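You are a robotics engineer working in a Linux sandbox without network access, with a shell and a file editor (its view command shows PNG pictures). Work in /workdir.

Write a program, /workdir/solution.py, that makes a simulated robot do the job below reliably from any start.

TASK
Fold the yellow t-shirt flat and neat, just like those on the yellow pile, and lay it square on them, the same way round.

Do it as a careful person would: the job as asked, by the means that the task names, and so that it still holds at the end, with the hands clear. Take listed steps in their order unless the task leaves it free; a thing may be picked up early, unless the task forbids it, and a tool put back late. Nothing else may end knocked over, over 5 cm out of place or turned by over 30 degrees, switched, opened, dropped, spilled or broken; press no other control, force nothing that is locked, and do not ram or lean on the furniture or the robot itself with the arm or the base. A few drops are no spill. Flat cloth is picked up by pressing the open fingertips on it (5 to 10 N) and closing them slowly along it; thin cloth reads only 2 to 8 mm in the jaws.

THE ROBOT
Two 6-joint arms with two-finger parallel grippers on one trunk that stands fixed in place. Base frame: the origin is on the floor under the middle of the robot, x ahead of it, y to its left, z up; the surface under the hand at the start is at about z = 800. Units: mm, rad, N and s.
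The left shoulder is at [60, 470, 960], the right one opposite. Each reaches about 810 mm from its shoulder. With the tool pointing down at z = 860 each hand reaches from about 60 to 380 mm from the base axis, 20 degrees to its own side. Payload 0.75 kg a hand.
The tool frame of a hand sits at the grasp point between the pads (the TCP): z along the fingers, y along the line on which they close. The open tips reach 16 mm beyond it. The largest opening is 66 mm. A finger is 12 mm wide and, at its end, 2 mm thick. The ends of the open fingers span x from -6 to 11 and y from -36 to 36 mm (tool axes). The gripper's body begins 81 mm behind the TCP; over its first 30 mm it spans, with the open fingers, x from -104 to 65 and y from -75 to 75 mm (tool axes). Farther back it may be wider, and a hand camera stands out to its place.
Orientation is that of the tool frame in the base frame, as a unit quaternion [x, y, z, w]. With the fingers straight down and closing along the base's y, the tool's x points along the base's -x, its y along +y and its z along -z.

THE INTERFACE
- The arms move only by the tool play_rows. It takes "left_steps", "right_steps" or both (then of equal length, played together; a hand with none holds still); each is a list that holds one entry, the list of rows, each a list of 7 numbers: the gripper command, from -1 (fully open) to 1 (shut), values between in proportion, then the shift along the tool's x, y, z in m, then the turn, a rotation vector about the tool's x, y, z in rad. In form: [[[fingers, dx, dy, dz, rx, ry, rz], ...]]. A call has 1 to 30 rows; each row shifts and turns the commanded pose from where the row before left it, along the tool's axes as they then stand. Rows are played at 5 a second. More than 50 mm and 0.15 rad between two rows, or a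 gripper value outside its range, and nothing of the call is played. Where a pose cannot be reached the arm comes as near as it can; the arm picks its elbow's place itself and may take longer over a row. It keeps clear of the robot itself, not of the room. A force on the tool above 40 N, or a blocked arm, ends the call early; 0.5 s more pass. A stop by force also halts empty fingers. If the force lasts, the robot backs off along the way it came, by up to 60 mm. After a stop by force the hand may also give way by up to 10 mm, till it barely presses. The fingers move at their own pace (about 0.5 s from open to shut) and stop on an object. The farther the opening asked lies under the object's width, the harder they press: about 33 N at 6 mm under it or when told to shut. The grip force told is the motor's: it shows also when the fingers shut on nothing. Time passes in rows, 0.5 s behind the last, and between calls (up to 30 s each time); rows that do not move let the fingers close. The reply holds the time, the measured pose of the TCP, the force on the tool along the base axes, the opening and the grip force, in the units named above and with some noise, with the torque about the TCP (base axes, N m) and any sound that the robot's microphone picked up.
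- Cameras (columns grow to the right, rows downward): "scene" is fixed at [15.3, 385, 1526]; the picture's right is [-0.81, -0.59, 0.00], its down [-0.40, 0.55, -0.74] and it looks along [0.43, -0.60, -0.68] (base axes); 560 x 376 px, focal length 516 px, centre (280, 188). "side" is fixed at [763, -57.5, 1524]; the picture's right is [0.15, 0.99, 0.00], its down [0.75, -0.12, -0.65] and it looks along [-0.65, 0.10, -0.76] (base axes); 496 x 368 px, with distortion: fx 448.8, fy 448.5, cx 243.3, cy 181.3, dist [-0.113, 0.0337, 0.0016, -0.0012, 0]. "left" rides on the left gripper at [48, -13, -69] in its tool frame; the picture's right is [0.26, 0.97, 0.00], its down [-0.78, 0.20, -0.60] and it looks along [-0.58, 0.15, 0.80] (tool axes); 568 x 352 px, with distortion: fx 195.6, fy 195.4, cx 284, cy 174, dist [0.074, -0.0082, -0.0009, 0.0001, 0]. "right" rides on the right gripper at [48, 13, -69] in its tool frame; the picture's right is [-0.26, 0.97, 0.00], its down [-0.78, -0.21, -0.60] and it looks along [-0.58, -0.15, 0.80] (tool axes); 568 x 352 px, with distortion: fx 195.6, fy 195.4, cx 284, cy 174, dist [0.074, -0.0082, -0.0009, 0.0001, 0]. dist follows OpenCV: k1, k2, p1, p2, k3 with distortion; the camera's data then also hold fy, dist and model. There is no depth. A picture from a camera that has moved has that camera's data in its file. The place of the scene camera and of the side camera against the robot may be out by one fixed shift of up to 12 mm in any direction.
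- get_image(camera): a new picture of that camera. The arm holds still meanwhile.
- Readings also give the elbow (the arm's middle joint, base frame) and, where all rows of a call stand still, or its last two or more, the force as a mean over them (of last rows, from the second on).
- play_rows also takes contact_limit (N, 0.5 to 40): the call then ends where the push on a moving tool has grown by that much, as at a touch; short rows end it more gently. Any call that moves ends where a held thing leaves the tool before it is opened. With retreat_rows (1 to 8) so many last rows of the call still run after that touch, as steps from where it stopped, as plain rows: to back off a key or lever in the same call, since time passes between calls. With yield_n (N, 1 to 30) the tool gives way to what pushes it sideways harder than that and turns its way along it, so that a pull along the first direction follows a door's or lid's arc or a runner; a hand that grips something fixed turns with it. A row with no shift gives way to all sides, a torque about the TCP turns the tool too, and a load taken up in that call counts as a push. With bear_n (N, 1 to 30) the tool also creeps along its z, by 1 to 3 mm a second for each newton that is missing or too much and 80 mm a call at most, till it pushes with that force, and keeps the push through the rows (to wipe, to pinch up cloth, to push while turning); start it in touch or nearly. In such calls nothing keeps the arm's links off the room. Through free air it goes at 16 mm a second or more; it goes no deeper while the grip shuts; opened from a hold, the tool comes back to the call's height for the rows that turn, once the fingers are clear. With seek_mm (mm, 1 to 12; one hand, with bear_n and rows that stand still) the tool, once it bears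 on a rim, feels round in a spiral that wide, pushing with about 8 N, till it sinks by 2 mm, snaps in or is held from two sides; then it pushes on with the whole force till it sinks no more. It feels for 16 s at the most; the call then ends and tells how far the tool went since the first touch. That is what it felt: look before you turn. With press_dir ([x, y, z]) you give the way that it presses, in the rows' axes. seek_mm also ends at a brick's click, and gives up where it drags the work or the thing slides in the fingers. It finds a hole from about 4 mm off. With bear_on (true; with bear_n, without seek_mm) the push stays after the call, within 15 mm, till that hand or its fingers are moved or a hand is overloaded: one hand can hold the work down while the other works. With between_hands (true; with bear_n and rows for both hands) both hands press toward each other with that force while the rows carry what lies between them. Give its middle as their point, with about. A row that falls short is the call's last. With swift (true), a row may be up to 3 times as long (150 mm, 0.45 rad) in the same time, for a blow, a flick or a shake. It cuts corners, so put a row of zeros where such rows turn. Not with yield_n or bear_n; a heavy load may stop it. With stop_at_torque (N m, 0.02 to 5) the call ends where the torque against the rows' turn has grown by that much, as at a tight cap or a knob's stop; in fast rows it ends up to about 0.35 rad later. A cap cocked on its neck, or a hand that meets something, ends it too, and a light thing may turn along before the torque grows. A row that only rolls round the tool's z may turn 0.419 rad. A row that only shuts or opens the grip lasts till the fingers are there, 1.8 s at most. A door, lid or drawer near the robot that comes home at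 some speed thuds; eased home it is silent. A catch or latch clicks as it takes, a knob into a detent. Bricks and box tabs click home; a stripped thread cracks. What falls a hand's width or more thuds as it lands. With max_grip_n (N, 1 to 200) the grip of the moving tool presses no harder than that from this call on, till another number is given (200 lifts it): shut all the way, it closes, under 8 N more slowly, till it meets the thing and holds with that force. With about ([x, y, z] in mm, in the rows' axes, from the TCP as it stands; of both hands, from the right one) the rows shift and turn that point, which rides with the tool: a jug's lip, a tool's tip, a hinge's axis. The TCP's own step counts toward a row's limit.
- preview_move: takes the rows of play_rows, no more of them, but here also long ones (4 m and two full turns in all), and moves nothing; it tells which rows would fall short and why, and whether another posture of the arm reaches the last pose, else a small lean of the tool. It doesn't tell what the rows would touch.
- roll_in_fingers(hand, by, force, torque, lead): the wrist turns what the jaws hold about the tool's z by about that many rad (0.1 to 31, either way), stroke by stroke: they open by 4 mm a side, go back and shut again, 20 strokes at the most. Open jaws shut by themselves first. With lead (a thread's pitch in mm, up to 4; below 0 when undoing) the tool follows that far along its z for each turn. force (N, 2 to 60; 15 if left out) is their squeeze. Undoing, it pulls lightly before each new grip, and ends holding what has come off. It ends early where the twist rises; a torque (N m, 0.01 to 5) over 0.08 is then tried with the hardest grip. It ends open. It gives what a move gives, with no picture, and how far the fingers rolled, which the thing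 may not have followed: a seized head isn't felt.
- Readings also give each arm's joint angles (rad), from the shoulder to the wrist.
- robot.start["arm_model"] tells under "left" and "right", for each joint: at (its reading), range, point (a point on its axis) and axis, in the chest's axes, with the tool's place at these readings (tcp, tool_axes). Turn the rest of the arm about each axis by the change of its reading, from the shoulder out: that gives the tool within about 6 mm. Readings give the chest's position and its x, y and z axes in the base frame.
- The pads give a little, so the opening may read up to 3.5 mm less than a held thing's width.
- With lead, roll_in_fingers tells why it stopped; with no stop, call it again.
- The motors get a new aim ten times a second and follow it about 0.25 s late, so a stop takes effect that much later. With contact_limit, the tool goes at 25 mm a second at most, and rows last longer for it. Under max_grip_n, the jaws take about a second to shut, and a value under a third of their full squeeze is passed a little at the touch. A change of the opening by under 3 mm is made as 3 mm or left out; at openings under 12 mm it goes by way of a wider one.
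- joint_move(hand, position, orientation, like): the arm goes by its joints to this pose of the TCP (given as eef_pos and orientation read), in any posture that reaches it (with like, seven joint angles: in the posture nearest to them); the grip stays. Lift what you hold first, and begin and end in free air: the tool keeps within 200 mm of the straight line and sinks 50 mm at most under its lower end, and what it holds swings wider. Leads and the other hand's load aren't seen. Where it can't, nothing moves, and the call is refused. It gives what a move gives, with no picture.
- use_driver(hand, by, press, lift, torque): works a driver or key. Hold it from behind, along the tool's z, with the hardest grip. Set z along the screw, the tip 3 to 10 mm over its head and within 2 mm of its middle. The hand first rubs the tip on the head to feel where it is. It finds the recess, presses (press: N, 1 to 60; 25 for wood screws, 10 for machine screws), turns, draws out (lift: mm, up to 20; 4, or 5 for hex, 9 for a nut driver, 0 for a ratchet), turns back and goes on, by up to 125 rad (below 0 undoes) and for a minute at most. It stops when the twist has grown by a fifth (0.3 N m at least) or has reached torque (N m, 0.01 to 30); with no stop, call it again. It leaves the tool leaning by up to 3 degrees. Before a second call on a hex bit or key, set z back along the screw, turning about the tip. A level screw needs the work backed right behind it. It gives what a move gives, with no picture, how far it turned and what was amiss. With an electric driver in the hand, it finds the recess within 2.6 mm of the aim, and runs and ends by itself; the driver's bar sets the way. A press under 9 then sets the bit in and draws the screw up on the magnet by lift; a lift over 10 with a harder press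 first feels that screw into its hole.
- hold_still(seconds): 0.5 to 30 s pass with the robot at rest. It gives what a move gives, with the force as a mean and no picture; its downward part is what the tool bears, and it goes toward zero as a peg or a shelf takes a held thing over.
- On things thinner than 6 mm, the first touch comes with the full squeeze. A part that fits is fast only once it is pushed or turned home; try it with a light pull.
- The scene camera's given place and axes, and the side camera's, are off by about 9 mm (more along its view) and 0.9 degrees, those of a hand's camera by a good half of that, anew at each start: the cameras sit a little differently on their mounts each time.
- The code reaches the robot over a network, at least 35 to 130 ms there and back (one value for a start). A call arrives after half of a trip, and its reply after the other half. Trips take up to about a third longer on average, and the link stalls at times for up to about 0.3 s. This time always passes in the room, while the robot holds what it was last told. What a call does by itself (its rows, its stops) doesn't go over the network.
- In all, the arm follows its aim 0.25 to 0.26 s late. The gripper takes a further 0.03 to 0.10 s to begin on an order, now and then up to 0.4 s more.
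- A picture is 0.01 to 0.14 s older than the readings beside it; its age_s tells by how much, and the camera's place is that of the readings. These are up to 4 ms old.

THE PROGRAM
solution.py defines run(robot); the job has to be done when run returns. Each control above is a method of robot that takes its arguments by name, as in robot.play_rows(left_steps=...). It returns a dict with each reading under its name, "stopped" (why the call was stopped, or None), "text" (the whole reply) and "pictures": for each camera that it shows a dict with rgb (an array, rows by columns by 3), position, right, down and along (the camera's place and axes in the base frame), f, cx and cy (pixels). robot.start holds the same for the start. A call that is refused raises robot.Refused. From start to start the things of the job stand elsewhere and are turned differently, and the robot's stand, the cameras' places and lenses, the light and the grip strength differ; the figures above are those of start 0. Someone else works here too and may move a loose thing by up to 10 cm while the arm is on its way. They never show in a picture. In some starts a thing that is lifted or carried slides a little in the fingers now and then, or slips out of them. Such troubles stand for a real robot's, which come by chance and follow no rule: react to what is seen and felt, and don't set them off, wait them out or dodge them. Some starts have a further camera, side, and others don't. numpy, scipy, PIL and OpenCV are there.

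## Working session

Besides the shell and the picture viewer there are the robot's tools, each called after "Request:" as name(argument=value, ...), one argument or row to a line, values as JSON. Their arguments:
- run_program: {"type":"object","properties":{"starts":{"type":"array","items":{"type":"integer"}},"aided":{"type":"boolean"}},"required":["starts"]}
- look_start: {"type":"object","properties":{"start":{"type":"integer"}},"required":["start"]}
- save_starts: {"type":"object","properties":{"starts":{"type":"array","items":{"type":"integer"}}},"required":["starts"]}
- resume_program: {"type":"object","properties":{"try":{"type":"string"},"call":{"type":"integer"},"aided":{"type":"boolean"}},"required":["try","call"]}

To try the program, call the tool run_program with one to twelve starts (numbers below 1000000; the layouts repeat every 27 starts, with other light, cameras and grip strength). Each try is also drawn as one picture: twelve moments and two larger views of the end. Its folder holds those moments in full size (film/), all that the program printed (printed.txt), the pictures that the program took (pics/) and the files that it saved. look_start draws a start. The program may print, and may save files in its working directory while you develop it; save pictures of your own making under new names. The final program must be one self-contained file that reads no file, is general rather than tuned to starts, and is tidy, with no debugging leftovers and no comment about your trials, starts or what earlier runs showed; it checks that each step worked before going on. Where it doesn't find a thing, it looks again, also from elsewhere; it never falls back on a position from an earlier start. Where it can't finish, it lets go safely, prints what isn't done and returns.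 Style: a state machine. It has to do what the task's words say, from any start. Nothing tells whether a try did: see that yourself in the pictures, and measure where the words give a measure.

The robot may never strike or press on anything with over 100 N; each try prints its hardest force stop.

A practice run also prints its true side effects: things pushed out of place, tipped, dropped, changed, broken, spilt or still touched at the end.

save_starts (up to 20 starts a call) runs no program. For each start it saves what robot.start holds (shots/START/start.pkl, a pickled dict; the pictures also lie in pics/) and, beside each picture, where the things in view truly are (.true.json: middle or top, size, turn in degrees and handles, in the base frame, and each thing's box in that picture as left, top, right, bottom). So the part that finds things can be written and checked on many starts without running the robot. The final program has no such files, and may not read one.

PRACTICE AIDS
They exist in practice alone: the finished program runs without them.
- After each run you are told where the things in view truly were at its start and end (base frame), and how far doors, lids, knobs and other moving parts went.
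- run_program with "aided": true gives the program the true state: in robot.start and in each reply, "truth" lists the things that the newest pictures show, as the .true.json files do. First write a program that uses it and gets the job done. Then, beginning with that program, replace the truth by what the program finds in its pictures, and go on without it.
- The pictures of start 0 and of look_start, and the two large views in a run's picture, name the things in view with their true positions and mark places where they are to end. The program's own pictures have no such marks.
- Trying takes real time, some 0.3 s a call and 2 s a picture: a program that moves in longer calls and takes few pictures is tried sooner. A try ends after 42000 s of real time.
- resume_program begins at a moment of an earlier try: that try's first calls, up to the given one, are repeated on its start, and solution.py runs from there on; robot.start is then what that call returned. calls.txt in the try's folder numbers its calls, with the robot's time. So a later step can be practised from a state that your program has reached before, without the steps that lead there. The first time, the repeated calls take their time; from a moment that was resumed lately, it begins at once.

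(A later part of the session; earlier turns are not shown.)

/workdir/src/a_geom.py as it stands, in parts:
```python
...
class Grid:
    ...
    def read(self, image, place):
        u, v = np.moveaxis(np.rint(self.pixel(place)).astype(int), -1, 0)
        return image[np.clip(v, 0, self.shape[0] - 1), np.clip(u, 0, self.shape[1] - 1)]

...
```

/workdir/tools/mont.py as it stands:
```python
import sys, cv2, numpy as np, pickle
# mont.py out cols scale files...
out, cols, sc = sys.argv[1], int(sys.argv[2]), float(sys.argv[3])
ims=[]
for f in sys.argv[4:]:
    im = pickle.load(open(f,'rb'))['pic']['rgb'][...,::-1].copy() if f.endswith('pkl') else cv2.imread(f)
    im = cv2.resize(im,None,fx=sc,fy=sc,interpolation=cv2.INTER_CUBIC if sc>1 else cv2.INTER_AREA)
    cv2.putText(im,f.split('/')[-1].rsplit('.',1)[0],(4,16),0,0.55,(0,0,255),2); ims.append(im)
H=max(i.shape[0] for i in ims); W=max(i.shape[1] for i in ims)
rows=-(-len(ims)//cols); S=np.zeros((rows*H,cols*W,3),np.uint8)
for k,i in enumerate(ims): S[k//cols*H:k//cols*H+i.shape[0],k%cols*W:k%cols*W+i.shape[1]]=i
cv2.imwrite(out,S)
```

View /workdir/view/a.png

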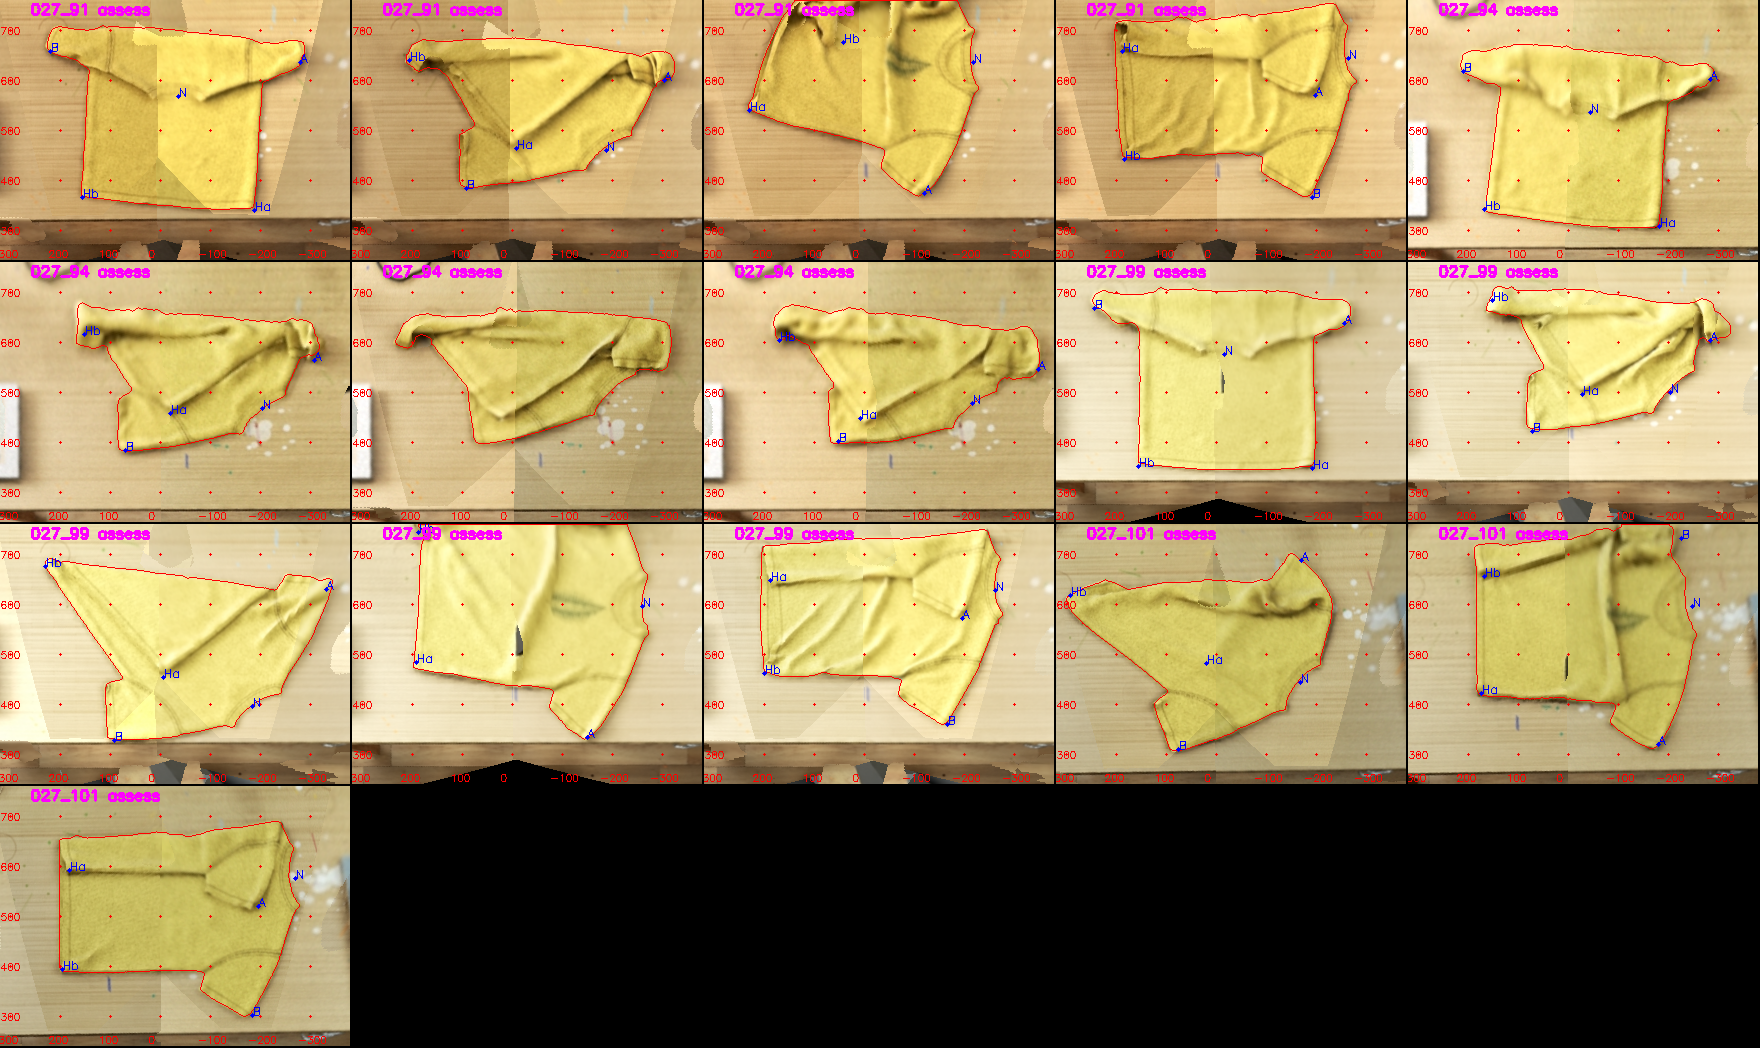

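```bash
cd /workdir && for s in 82 94; do echo "== $s"; awk '/^== cross/{f=1} /^== pick_up/{if(f)exit} f' runs/027_start$s/log.txt | cut -c1-170; done; echo; awk '/^== take_tail/{n++} n==3{print} /^== lay_flat/{exit}' runs/027_start82/log.txt | cut -c1-170; ls runs/027_start82 | grep "^k" | tr '\n' ' '
```

```text
== 82
== cross call 47 t 63.2
   truth [[292, 151, 802], [353, -188, 811], [591, -195, 807], [622, 287, 815]] neck [522.0, 45.0, 807.0] top 835.0 corners [[292, 151, 802], [352, -193, 802], [634, -193
   board truth [480.0, -482.0, 804.0] 6.0 top [480.0, -475.0, 840.0] -83.0 seen (array([ 490., -480.]), 6)
  #48 rows=6 t=66.1 dt=2.9 wall=1161
      l [325, 152, 845, 10, 0, 0] err=[2.2 0.5 3.8] F=[0.4 0.2 1.8] open=50.0
      r [640, -184, 848, 6, 18, 2] err=[0.3 5.  5.6] F=[-1.7 -0.9  1.2] open=50.0   
  #49 rows=3 t=67.4 dt=1.3 wall=1186
      l [323, 155, 792, 10, 0, 0] err=[ 4.8 -2.2  9.1] F=[-1.   0.8 11.1] open=49.6
      r [637, -185, 795, 6, 18, 2] err=[ 1.7  6.3 10.2] F=[-0.2  1.   5.4] open=50.0   
  #50 rows=7 t=69.4 dt=2.0 wall=1292
      l [324, 145, 792, 10, 0, 0] err=[5.2 0.5 9.3] F=[-3.6  4.4 14. ] open=3.4
      r [635, -176, 792, 6, 18, 2] err=[ 4.1  4.3 14.1] F=[-5.2 -2.5  7.8] open=4.1   
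== spread call 50 t 69.4
   truth [[298, 143, 807], [338, -174, 810], [604, -198, 821], [623, 290, 815]] neck [522.0, 47.0, 806.0] top 829.0 corners [[295, 143, 804], [337, -180, 802], [646, -178
   board truth [480.0, -482.0, 804.0] 6.0 top [480.0, -475.0, 840.0] -83.0 seen (array([ 490., -480.]), 6)
  #51 rows=9 t=71.8 dt=2.4 wall=1385
      l [368, 227, 1190, 0, 8, -6] err=[ 1.3  0.6 -0.3] F=[-0.4 -0.7 -1.8] open=3.1
      r [368, -237, 1190, 0, 8, 6] err=[-0.4 -1.3  1. ] F=[-0.5  0.3 -3.1] open=3.7   
  #53 rows=3 t=73.0 dt=1.2 wall=1422
      l [368, 241, 1190, 0, 8, -6] err=[ 1.9 -1.9 -1.6] F=[ 3.6 -3.6  3.5] open=3.1
      r [368, -251, 1190, 0, 8, 6] err=[-0.  -0.4  1.2] F=[3.1 3.1 3.4] open=3.7   
  #54 rows=3 t=74.2 dt=1.2 wall=1463
      l [368, 255, 1190, 0, 8, -6] err=[ 0.7 -3.  -2.6] F=[ 2.3 -3.6  2.1] open=3.1
      r [368, -265, 1190, 0, 8, 6] err=[-0.4  0.9  1. ] F=[2.6 3.6 2.6] open=3.7   
  #55 rows=3 t=75.4 dt=1.2 wall=1512
      l [368, 269, 1190, 0, 8, -5] err=[ 1.6 -3.6 -2.4] F=[ 3.6 -5.2  2.8] open=3.4
      r [368, -279, 1190, 0, 8, 5] err=[-0.9  3.4  0.4] F=[2.3 4.7 3. ] open=4.1   
  #56 rows=3 t=76.6 dt=1.2 wall=1555
      l [368, 283, 1190, 0, 9, -5] err=[ 0.9 -6.4 -2.4] F=[ 3.5 -7.   3.3] open=3.7
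      r [368, -293, 1190, 0, 9, 5] err=[-0.9  4.5  0.1] F=[3.5 6.9 3.8] open=4.1   
  #57 rows=18 t=81.3 dt=4.7 wall=1726
      l [649, 306, 928, 0, 11, -4] err=[ 2.4 -0.   4. ] F=[-0.3  0.1 -1.8] open=66.0
      r [613, -315, 928, 0, 10, 3] err=[0.6 2.2 4.1] F=[-1.  -0.2 -1.2] open=65.6   
== assess call 57 t 81.3
   truth [[640, 125, 802], [462, -18, 810], [552, -280, 828], [399, 76, 811]] neck [458.0, -200.0, 802.0] top 850.0 corners [[483, -255, 802], [616, -303, 820], [644, 147
   board truth [480.0, -482.0, 804.0] 6.0 top [480.0, -475.0, 840.0] -83.0 seen (array([ 490., -480.]), 6)
  #58 rows=7 t=83.3 dt=2.0 wall=1740
      l [268, 135, 1165, 0, 2, -3] err=[2.9 0.3 0.4] F=[-2.   3.5 -3.3] open=66.0
      r [268, -135, 1165, 0, 2, 3] err=[-0.5 -1.4  4.5] F=[-2.1 -3.9 -4.6] open=65.6   
  #61 rows=8 t=85.8 dt=2.5 wall=1751
      l [388, 200, 1115, -90, 4, -3] err=[0.8 0.5 1.9] F=[-0.1 -1.5  1.7] open=66.0
      r [388, -200, 1115, 90, 4, 3] err=[-0.2 -0.7  5.1] F=[1.  0.3 1.3] open=65.6   
== 94
== cross call 46 t 59.8
   truth [[342, 168, 804], [308, -182, 810], [602, -283, 813], [618, 210, 810]] neck [537.0, -45.0, 806.0] top 825.0 corners [[308, -182, 810], [628, -298, 805], [654, 20
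   board truth [468.0, -686.0, 804.0] -1.0 top [469.0, -679.0, 840.0] -89.0 seen (array([ 464., -684.]), 0)
  #47 rows=7 t=62.8 dt=3.0 wall=1138
      l [362, 160, 845, -6, 0, 0] err=[-1.3 -3.7  5.2] F=[-0.5  0.5  0.6] open=50.0
      r [619, -283, 845, 14, 0, 0] err=[-0.9 -1.   2.3] F=[-6.7 -2.7 -0.9] open=49.7   
  #48 rows=3 t=64.2 dt=1.4 wall=1167
      l [360, 162, 792, -6, 0, 0] err=[-0.8 -3.6  7.4] F=[-0.5  1.1  4. ] open=50.0
      r [616, -284, 792, 14, 0, 0] err=[4.2 0.4 8.5] F=[ 3.6  0.3 13. ] open=49.7   
  #49 rows=7 t=66.2 dt=2.0 wall=1287
      l [358, 154, 786, -6, 0, 0] err=[ 2.6 -3.5 13.1] F=[-3.   2.7 14.1] open=3.2
      r [613, -275, 792, 14, 0, 0] err=[ 4.6 -1.2  9.1] F=[-3.5 -1.4  7. ] open=4.3   
== spread call 49 t 66.2
   truth [[343, 159, 803], [302, -166, 811], [608, -290, 815], [620, 209, 810]] neck [537.0, -49.0, 806.0] top 826.0 corners [[302, -166, 811], [638, -278, 807], [656, 20
   board truth [468.0, -686.0, 804.0] -1.0 top [469.0, -679.0, 840.0] -89.0 seen (array([ 464., -684.]), 0)
  #50 rows=9 t=68.7 dt=2.5 wall=1407
      l [358, 207, 1190, 0, 7, -7] err=[1.7 3.7 3.9] F=[-0.5  0.4 -2.8] open=3.0
      r [358, -257, 1190, 0, 8, 6] err=[-1.  -0.   2.6] F=[ 0.4  1.  -2.8] open=4.3   
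  #52 rows=3 t=69.9 dt=1.2 wall=1451
      l [358, 221, 1190, 0, 8, -6] err=[1.9 1.1 1.2] F=[ 0.7 -1.7  0.2] open=3.0
      r [358, -271, 1190, 0, 8, 6] err=[-0.6  2.2  1.1] F=[3.1 3.3 2.8] open=4.3   
  #53 rows=3 t=71.1 dt=1.2 wall=1497
      l [358, 235, 1190, 0, 8, -6] err=[ 1.5 -0.3  0.5] F=[ 2.8 -3.8  3.5] open=3.0
      r [358, -285, 1190, 0, 8, 5] err=[0.  3.1 0.3] F=[3.2 4.8 2.7] open=4.3   
  #54 rows=3 t=72.3 dt=1.2 wall=1546
      l [358, 249, 1190, 0, 8, -6] err=[ 0.7 -1.6  0.6] F=[ 4.5 -5.4  2.8] open=3.0
      r [358, -299, 1190, 0, 9, 5] err=[-0.   4.6 -0.4] F=[3.7 4.8 3.6] open=4.3   
  #55 rows=3 t=73.5 dt=1.2 wall=1602
      l [358, 263, 1190, 0, 8, -6] err=[-0.4 -2.8  0.2] F=[ 2.5 -7.7  3. ] open=3.2
      r [358, -313, 1190, 0, 9, 5] err=[-1.3  6.6 -0.9] F=[2.5 6.5 2.1] open=4.3   
  #56 rows=18 t=78.3 dt=4.8 wall=1763
      l [641, 285, 928, 0, 11, -4] err=[-0.2  0.5  4. ] F=[ 5.4 -1.5 -1.5] open=65.9
      r [605, -335, 928, 0, 10, 3] err=[-0.5  0.3  3.9] F=[-0.4 -0.2 -1.5] open=65.9   
== assess call 56 t 78.3
   truth [[616, 151, 801], [458, -19, 815], [564, -307, 822], [384, 70, 809]] neck [468.0, -203.0, 802.0] top 837.0 corners [[495, -257, 802], [628, -306, 812], [664, 165
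   board truth [468.0, -686.0, 804.0] -1.0 top [469.0, -679.0, 840.0] -89.0 seen (array([ 464., -684.]), 0)
  #57 rows=7 t=80.3 dt=2.0 wall=1771
      l [258, 135, 1165, 0, 2, -3] err=[-2.4  1.6 -2.1] F=[-0.9  2.2 -2.5] open=65.9
      r [258, -135, 1165, 0, 2, 3] err=[0.7 0.1 5.3] F=[-2.7 -4.1 -3.4] open=65.9   

== take_tail call 79 t 113.5
   truth [[417, -32, 1378], [467, -48, 1050], [421, -180, 822], [480, -32, 988]] neck [442.0, -22.0, 864.0] top 1387.0 corners [[379, -8, 1025], [394, -181, 858], [493, -
   board truth [480.0, -482.0, 804.0] 6.0 top [480.0, -475.0, 840.0] -83.0 seen (array([ 490., -480.]), 6)
  #80 rows=14 t=117.1 dt=3.6 wall=2709
      l [428, 330, 1075, -50, 14, -5] err=[ 1.3 -1.3  1.3] F=[-1.  -0.3  0.5] open=3.1
      r [318, -40, 1060, 0, 0, 0] err=[-0.   0.8  6.1] F=[-2.8 -6.2 -3.6] open=66.0   
  #83 rows=8 t=119.4 dt=2.3 wall=2799
      l [428, 330, 1075, -50, 14, -5] err=[ 1.3 -0.7  0.6] F=[-0.6 -0.4  0.5] open=3.1
      r [438, -115, 1060, 90, 3, 3] err=[ 0.5 -0.   5.4] F=[-5.6 -3.5 -3.1] open=66.0   
  #85 rows=8 t=122.4 dt=3.0 wall=2904
      l [428, 330, 1075, -50, 14, -5] err=[ 1.  -0.5 -0.3] F=[-0.9 -1.8  0.9] open=3.1
      r [364, -83, 845, -17, 0, 0] err=[-0.   3.5  3.5] F=[1.  1.3 2.1] open=49.0   
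  #86 rows=3 t=123.5 dt=1.1 wall=2945
      l [428, 330, 1075, -50, 14, -5] err=[ 1.  -0.4 -0.5] F=[-0.7  0.2  0.1] open=3.1
      r [362, -86, 792, -17, 0, 0] err=[1.4 5.5 9.7] F=[-0.1  0.4 10. ] open=48.6   
  #87 rows=7 t=125.5 dt=2.0 wall=3020
      l [428, 330, 1075, -50, 14, -5] err=[ 0.9 -0.3 -0.8] F=[ 0.7  0.  -0.7] open=3.1
      r [365, -76, 792, -17, 0, 0] err=[ 1.6  2.6 10.2] F=[-2.7 -4.9  8.3] open=2.4   
== spread call 88 t 125.5
   truth [[420, 326, 1082], [436, 288, 802], [360, -77, 811], [435, 185, 801]] neck [448.0, 19.0, 808.0] top 1084.0 corners [[329, -71, 803], [386, -90, 806], [433, 328, 
   board truth [480.0, -482.0, 804.0] 6.0 top [480.0, -475.0, 840.0] -83.0 seen (array([ 490., -480.]), 6)
  #89 rows=9 t=128.0 dt=2.5 wall=3092
      l [368, 227, 1190, 0, 8, -6] err=[1.7 1.  0.2] F=[ 0.2  0.2 -2.2] open=3.1
      r [368, -237, 1190, 0, 8, 6] err=[-1.2 -2.2  4.4] F=[-0.3  0.4 -2.4] open=2.4   
  #91 rows=3 t=129.2 dt=1.2 wall=3120
      l [368, 241, 1190, 0, 8, -6] err=[ 1.4 -0.2 -1. ] F=[ 3.3 -2.   2.8] open=3.1
      r [368, -251, 1190, 0, 8, 6] err=[-0.1 -1.1  3.2] F=[2.8 2.9 3.3] open=2.4   
  #92 rows=3 t=130.4 dt=1.2 wall=3144
      l [368, 255, 1190, 0, 8, -6] err=[ 1.4 -0.9 -0.3] F=[ 3.1 -3.   4.9] open=3.1
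      r [368, -265, 1190, 0, 8, 6] err=[ 0.4 -1.8  2.4] F=[2.8 3.3 2.9] open=2.4   
  #93 rows=3 t=131.6 dt=1.2 wall=3165
      l [368, 269, 1190, 0, 8, -5] err=[ 2.6 -1.3 -1.3] F=[ 3.7 -3.6  3.8] open=3.1
      r [368, -279, 1190, 0, 8, 5] err=[ 1.  -1.6  2.3] F=[3.2 2.8 3.4] open=2.4   
  #94 rows=3 t=132.7 dt=1.1 wall=3185
      l [368, 283, 1190, 0, 9, -5] err=[ 2.1 -2.3 -1. ] F=[ 3.5 -4.7  3.7] open=3.1
      r [368, -293, 1190, 0, 9, 5] err=[ 0.3 -0.8  0.9] F=[2.9 3.7 3. ] open=2.4   
  #95 rows=18 t=137.4 dt=4.7 wall=3317
      l [649, 308, 928, 0, 11, -4] err=[ 4.7 -0.3  4.7] F=[-0.9 -0.4 -1.8] open=66.0
      r [613, -318, 928, 0, 10, 3] err=[1.7 0.6 4.2] F=[-1.   0.  -1.9] open=66.0   
== assess call 95 t 137.4
   truth [[633, 291, 810], [428, 36, 809], [583, -289, 815], [301, 107, 806]] neck [393.0, -162.0, 802.0] top 822.0 corners [[421, -214, 802], [612, -278, 807], [648, 277
   board truth [480.0, -482.0, 804.0] 6.0 top [480.0, -475.0, 840.0] -83.0 seen (array([ 490., -480.]), 6)
  #96 rows=8 t=139.7 dt=2.3 wall=3326
      l [268, 135, 1165, 0, 2, -3] err=[ 0.8 -0.3  3.3] F=[-2.9  3.4 -3.6] open=66.0
      r [268, -135, 1165, 0, 2, 3] err=[ 0.8 -2.7  2.6] F=[-2.8 -4.4 -4.7] open=66.0   
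   side [  3.3 -50.1  15.3]
== lay_flat call 98 t 139.7
k029_trail_side.png k031_take_tail_side.png k038_take_tail_side.png k040_spread_side.png k052_spread_side.png k068_trail_side.png k070_take_tail_side.png k077_take_tail_side.png k079_trail_side.png k081_take_tail_side.png k088_take_tail_side.png k090_spread_side.png k103_lay_flat_side.png k105_lay_flat_side.png k107_lay_flat_side.png k109_lay_flat_side.png k121_lay_flat_side.png k123_lay_flat_side.png k125_lay_flat_side.png k127_lay_flat_side.png k139_fold_near_side.png k141_fold_near_side.png k153_fold_half_side.png k155_fold_half_side.png k159_fold_half_side.png k203_stack_side.png k209_stack_side.png k213_stack_side.png k217_stack_side.png k219_stack_side.png 
```

```bash
cd /workdir && cat > tools/sp.py <<'EOF'
import re,glob,sys,numpy as np
for d in sorted(sum([glob.glob(f'/workdir/runs/{r}_start*') for r in sys.argv[1:]],[])):
    L=open(d+'/log.txt').read().split('== ')
    for i,b in enumerate(L):
        if not b.startswith('spread') or i+1>=len(L): continue
        rows=re.findall(r'l \[(.*?)\] err.*?F=\[(.*?)\].*?\n\s+r \[(.*?)\] err.*?F=\[(.*?)\]',b)
        P=[(round((eval(a)[1]-eval(c)[1])/2),round((float(g.split()[1])-float(f.split()[1]))/2,1)) for a,f,c,g in rows[:-1]]
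        yl,yr=eval(rows[-1][0])[1]-25,eval(rows[-1][2])[1]+25
        m=re.search(r'truth (\[\[.*?\]\])',L[i+1])
        if not m: continue
        C=np.array(eval(m.group(1)))
        print(d[-7:],L[i-1][:5],P,'released',yl,yr,'ends',C[:,1].max()-yl,yr-C[:,1].min(),'Hb,Ha,A,B'.split(',')[C[:,1].argmax()])
EOF
python3 tools/sp.py 027 022
```

```text
start50 take_ [(232, -0.3), (246, 4.7), (260, 6.0), (274, 10.4)] released 268 -268 ends -47 20 B
start50 take_ [(232, 1.7), (246, 7.0)] released 243 -243 ends -13 16 Ha
start54 take_ [(232, 0.0), (246, 3.9), (260, 4.8), (274, 9.1)] released 269 -269 ends -21 -4 B
start54 take_ [(232, 0.5), (246, 3.0), (260, 4.7), (274, 7.2)] released 271 -271 ends 16 -5 Hb
start54 take_ [(232, 0.1), (246, 4.0), (260, 3.6), (274, 5.4), (288, 7.3)] released 285 -285 ends -80 10 B
start54 take_ [(232, 1.1), (246, 5.6), (260, 8.8)] released 255 -255 ends -86 19 B
start55 take_ [(232, 0.0), (246, 3.5), (260, 6.4), (274, 10.6)] released 267 -267 ends -119 46 Hb
start55 take_ [(232, 0.2), (246, 2.1), (260, 3.6), (274, 5.1), (288, 7.0)] released 285 -285 ends -1 -70 A
start55 take_ [(232, 5.8), (246, 12.4)] released 238 -238 ends -12 35 B
start57 take_ [(232, 0.3), (246, -0.7), (260, 3.4), (274, 9.9)] released 268 -268 ends -96 27 Hb
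start57 take_ [(232, 1.2), (246, -1.1), (260, -0.2), (274, 6.0), (288, 4.2)] released 288 -288 ends 28 -96 Ha
start57 take_ [(232, 1.8), (246, -1.8), (260, -1.3), (274, 4.4), (288, 0.5)] released 288 -288 ends 9 -65 Ha
start63 take_ [(232, 0.1), (246, 3.6), (260, 5.7), (274, 10.3)] released 268 -268 ends -91 28 Hb
start63 take_ [(232, 0.4), (246, 3.8), (260, 5.9), (274, 8.2)] released 270 -270 ends 44 -80 A
start66 take_ [(232, 14.4)] released 222 -222 ends -71 10 B
start66 take_ [(232, 1.3), (246, 3.6), (260, 4.2), (274, 5.3), (288, 7.4)] released 285 -285 ends -102 6 B
start66 take_ [(232, 0.0), (246, 5.0), (260, 5.9), (274, 10.6)] released 267 -267 ends -86 15 B
start66 take_ [(232, -0.3), (246, 3.6), (260, 5.2), (274, 6.6)] released 271 -271 ends -61 -40 Hb
start72 take_ [(232, -0.4), (246, 5.8), (260, 7.7)] released 256 -256 ends -39 8 B
start72 take_ [(232, 0.3), (246, 3.0), (260, 4.8), (274, 5.8), (288, 6.5)] released 288 -288 ends -147 24 Ha
start72 take_ [(232, 0.5), (246, 3.8), (260, 5.2), (274, 6.6)] released 271 -271 ends -57 -6 A
start72 take_ [(232, 3.0), (246, 7.5)] released 243 -243 ends -51 -4 A
start75 take_ [(232, -0.2), (246, 3.3), (260, 3.6), (274, 5.5), (288, 7.7)] released 284 -284 ends 36 -119 Hb
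tart101 take_ [(232, -0.3), (246, 3.1), (260, 3.3), (274, 4.5), (288, 6.3)] released 263 -313 ends 30 -143 Hb
start82 take_ [(232, 1.1), (246, 4.4), (260, 6.4), (274, 10.9)] released 263 -272 ends 24 -77 B
start82 cross [(232, 0.5), (246, 3.4), (260, 3.6), (274, 5.0), (288, 7.0)] released 281 -290 ends -156 -10 Hb
start82 take_ [(232, 0.1), (246, 2.5), (260, 3.1), (274, 3.2), (288, 4.2)] released 283 -293 ends 8 -4 Hb
start84 take_ [(232, 0.1), (246, 3.7), (260, 4.2), (274, 10.1)] released 243 -293 ends 22 -54 B
start84 cross [(232, 1.2), (246, 1.7), (260, 0.1), (274, 2.9), (288, 4.0)] released 263 -313 ends 4 -42 Hb
start84 take_ [(232, 0.0), (246, 1.3), (260, -1.4), (274, 1.5), (288, 3.2)] released 263 -313 ends -60 12 Hb
start86 take_ [(232, 0.4), (246, 4.8), (260, 6.8)] released 232 -282 ends -25 19 B
start86 cross [(232, 0.1), (246, 4.3), (260, 3.9), (274, 5.5), (288, 7.8)] released 259 -309 ends 28 -91 Hb
start89 take_ [(232, 0.4), (246, 4.8), (260, 7.2)] released 232 -282 ends -28 25 B
start89 cross [(232, 0.2), (246, 4.1), (260, 4.8), (274, 6.7)] released 246 -296 ends -83 -30 Hb
start89 take_ [(232, 0.7), (246, 3.9), (260, 3.8), (274, 4.2), (288, 5.2)] released 263 -313 ends -30 14 Hb
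start91 take_ [(232, 0.1), (246, 2.8), (260, 6.8)] released 232 -282 ends -11 -3 B
start91 cross [(232, 0.1), (246, 1.1), (260, 2.8), (274, 3.0), (288, 5.2)] released 263 -313 ends -57 -8 Hb
start94 take_ [(232, 1.2), (246, 6.2), (260, 9.8)] released 229 -279 ends -19 4 B
start94 cross [(232, 0.3), (246, 2.5), (260, 4.3), (274, 5.1), (288, 7.1)] released 260 -310 ends -109 -3 Hb
start99 take_ [(232, 2.3), (246, 2.6), (260, 8.0)] released 231 -281 ends 13 -26 B
start99 cross [(232, -0.2), (246, 3.3), (260, 4.2), (274, 6.2), (288, 8.0)] released 259 -309 ends -106 -25 Hb
start99 take_ [(232, 0.2), (246, 1.9), (260, 3.8), (274, 3.3), (288, 4.0)] released 263 -313 ends -33 20 Hb
```

```bash
cd /workdir && cat > tools/lf.py <<'EOF'
import re,glob,sys,numpy as np
for d in sorted(sum([glob.glob(f'/workdir/runs/{r}_start*') for r in sys.argv[1:]],[])):
    L=open(d+'/log.txt').read().split('== ')
    for i,b in enumerate(L):
        if not b.startswith('lay_flat') or i+1>=len(L): continue
        rows=re.findall(r'l \[(.*?)\] err=\[(.*?)\] F=\[(.*?)\] open=(\S+).*?\n\s+r \[(.*?)\] err=\[(.*?)\] F=\[(.*?)\] open=(\S+)',b)
        A=lambda p,e: np.array(eval(p))[:3]+np.array(e.split(),float)
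        P=[(round(np.linalg.norm(A(a,e)-A(c,e2))),round((float(g.split()[1])-float(f.split()[1]))/2,1)) for a,e,f,o,c,e2,g,o2 in rows[2:-1]]
        m=re.search(r'truth (\[\[.*?\]\]) neck (\[.*?\]) top (\S+)',L[i+1])
        if not m: continue
        C=np.array(eval(m.group(1))); N=np.array(eval(m.group(2)))
        print(d[-7:],P,rows[2][3],rows[2][7],'len',round(np.linalg.norm(C[:2,:2].mean(0)-N[:2])),'top',m.group(3))
EOF
python3 tools/lf.py 027 022; export OMP_NUM_THREADS=1; python3 tools/mont.py view/a.png 4 0.9 runs/027_start82/k10[3579]_lay_flat_side.png $(ls runs/027_start89/k*lay_flat* | head -4) $(ls runs/027_start99/k*lay_flat* | head -4)
```

```text
start50 [(342, -1.8), (352, 2.5), (350, 1.3), (347, 0.5)] 4.1 3.4 len 273 top 851.0
start50 [(356, -3.2), (357, 0.5), (360, -3.6), (356, -4.0)] 3.1 3.4 len 460 top 841.0
start50 [(357, -2.9), (356, -0.1), (357, -2.6), (360, 3.7)] 3.1 2.7 len 471 top 821.0
start50 [(357, -2.8), (358, 0.2), (359, -1.1), (361, -3.0)] 3.1 2.7 len 466 top 827.0
start50 [(357, -2.5), (357, 1.1), (357, -3.5), (355, 3.3)] 2.7 3.1 len 470 top 827.0
start54 [(357, -1.9), (354, 3.1), (357, 2.2)] 2.9 3.2 len 425 top 1186.0
start54 [(301, -3.0), (287, -0.2), (305, 0.2), (289, 1.4)] 60.1 7.7 len 351 top 1348.0
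start55 [(351, -0.1), (351, 4.4), (343, -0.1), (341, 0.0)] 3.9 3.4 len 270 top 851.0
start55 [(360, -2.8), (356, 0.6), (356, -2.6), (351, -1.6)] 2.5 2.5 len 449 top 837.0
start55 [(357, -2.9), (356, 0.4), (353, 1.8), (355, 2.6)] 3.1 2.8 len 466 top 835.0
start57 [(350, 0.7), (353, 1.7), (346, -2.2), (347, 1.2)] 3.1 3.8 len 274 top 844.0
start57 [(359, 0.0), (355, 2.1), (350, -2.6), (355, 0.8)] 3.5 2.1 len 454 top 831.0
start57 [(355, 1.3), (356, 0.7), (359, -3.0), (354, 0.5)] 3.1 2.8 len 462 top 824.0
start57 [(365, 1.1), (357, 0.0), (360, -3.2), (357, 1.7)] 3.1 3.1 len 470 top 823.0
start63 [(356, -1.0), (354, 2.7), (350, -3.1), (344, -2.9)] 3.1 4.1 len 270 top 856.0
start63 [(357, -1.4), (346, 0.4), (352, -3.2), (350, -1.5)] 2.9 3.5 len 458 top 837.0
start63 [(356, -3.2), (356, 0.2), (349, -4.0), (352, 3.1)] 3.2 2.8 len 467 top 825.0
start66 [(350, -0.1), (349, 1.9), (343, -2.9), (347, -1.1)] 3.8 3.8 len 364 top 856.0
start72 [(356, -1.9), (353, 1.5), (350, -2.5), (348, 1.6)] 2.9 3.7 len 267 top 845.0
start72 [(342, 3.7), (346, 5.4), (337, -0.6), (338, 4.5)] 2.6 4.1 len 230 top 855.0
start75 [(362, 1.1), (355, 1.4), (354, -3.0), (351, -1.4)] 3.3 3.1 len 447 top 829.0
start75 [(353, -3.1), (353, 0.8), (354, -2.8), (351, 3.2)] 3.4 3.3 len 470 top 827.0
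tart101 [(326, 0.5), (358, -1.9), (363, 1.6), (360, -2.7), (359, -0.7)] 3.5 3.8 len 422 top 832.0
tart101 [(335, -4.6), (362, -2.9), (365, 1.4), (363, -3.8), (362, 2.5)] 3.5 3.5 len 466 top 823.0
start82 [(347, 2.1), (356, -3.4), (364, 0.2), (363, -2.0), (359, -1.1)] 2.7 3.4 len 465 top 852.0
start82 [(347, -3.7), (358, -3.3), (363, 1.1), (361, -1.4), (360, 3.0)] 3.7 3.4 len 471 top 827.0
start84 [(337, 0.4), (355, -1.2), (361, 0.9), (359, -3.2), (358, -1.1)] 2.8 3.6 len 404 top 852.0
start84 [(287, -4.2), (349, 1.4), (358, 4.2), (349, -1.5), (353, 4.6)] 3.6 3.4 len 414 top 842.0
start84 [(332, -4.2), (357, -0.5), (360, 1.1), (359, -2.7), (357, -2.7)] 4.8 3.6 len 407 top 844.0
start84 [(321, -3.1), (355, -0.8), (362, 1.0), (362, -3.0), (363, 3.0)] 3.4 3.1 len 445 top 830.0
start86 [(287, -3.5), (356, -1.8), (361, 1.8), (356, -1.7), (355, -3.2)] 3.2 3.2 len 430 top 838.0
start86 [(345, -2.8), (357, -1.9), (361, 1.7), (360, -3.3), (360, 3.5)] 2.8 3.4 len 469 top 824.0
start89 [(301, 0.6), (362, -2.8), (360, 0.7), (359, -1.1), (360, -1.2)] 3.3 3.6 len 447 top 852.0
start89 [(345, -3.3), (357, -2.8), (363, 1.2), (360, -3.7), (359, 2.9)] 3.6 3.3 len 469 top 825.0
start91 [(277, 1.4), (351, -0.4), (360, 2.8), (352, -0.6), (351, -0.2)] 2.3 3.6 len 355 top 853.0
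start91 [(349, -2.0), (361, -2.8), (365, 0.2), (364, -2.4), (363, 3.4)] 3.1 3.1 len 459 top 836.0
start99 [(340, 2.1), (359, -2.5), (363, 0.8), (361, -3.0), (361, -0.8)] 4.9 2.7 len 451 top 840.0
start99 [(340, -3.8), (351, -2.1), (363, 0.2), (363, -3.1), (364, 1.9)] 3.4 3.4 len 463 top 824.0
```

View /workdir/view/a.png

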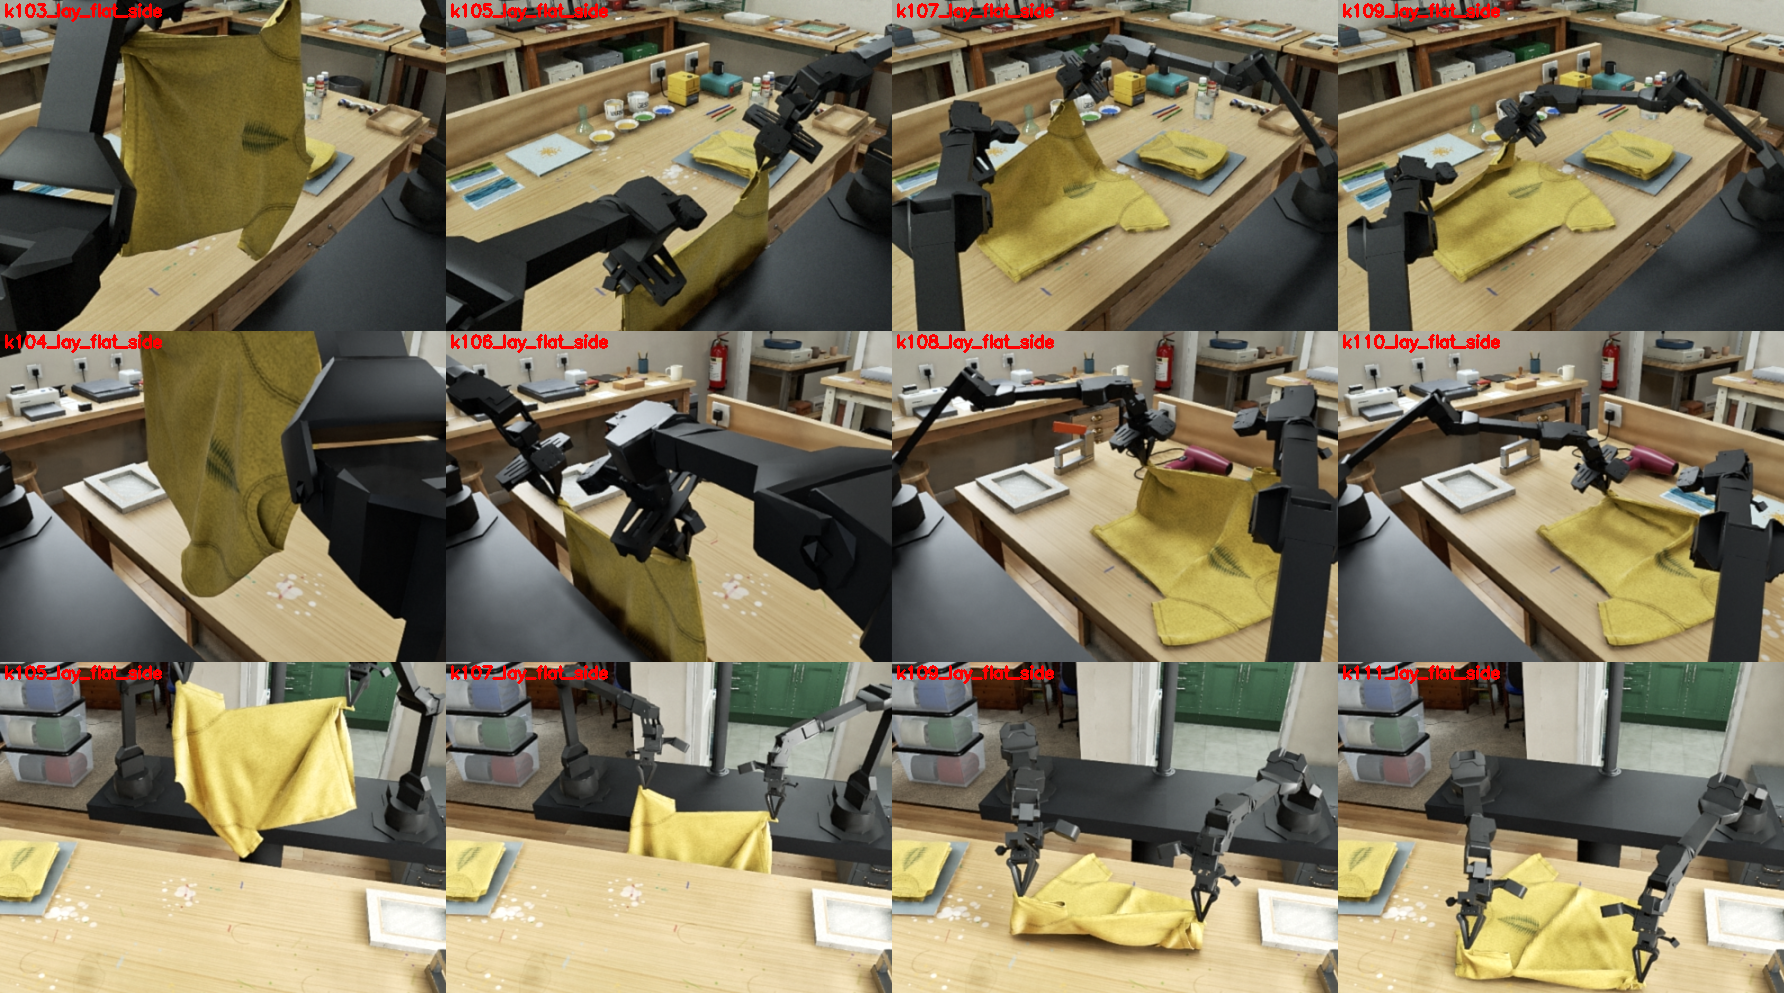

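```bash
cd /workdir && export OMP_NUM_THREADS=1; cat tools/hf.py; python3 tools/hf.py 027
```

```text
"""hf.py RUNS: strip before and pack after the half fold"""
exec(open('/workdir/tools/st.py').read().split("if __name__")[0])
ims=[];lab=[]
for R in sys.argv[1].split(','):
  for d in runs(R):
    F=last_views(d,'check_pack'); F0=last_views(d,'check_strip')
    if not F or not F0: continue
    C=calib(d); row=[]
    for FF,box,h in ((F0,(290,590,-350,190),807),(F,(290,590,-60,270),815)):
        V=[C.correct(load(f)) for f in FF]; G=Grid(*box,1.4); im=photo(V,G,h); ticks(im,G); marks(im,G,FF[-1]); row.append(im)
    ims.append(np.hstack(row)); lab.append(d.split('/')[-1].replace('start',''))
sheet(ims,3,'/workdir/view/a.png',lab)
```

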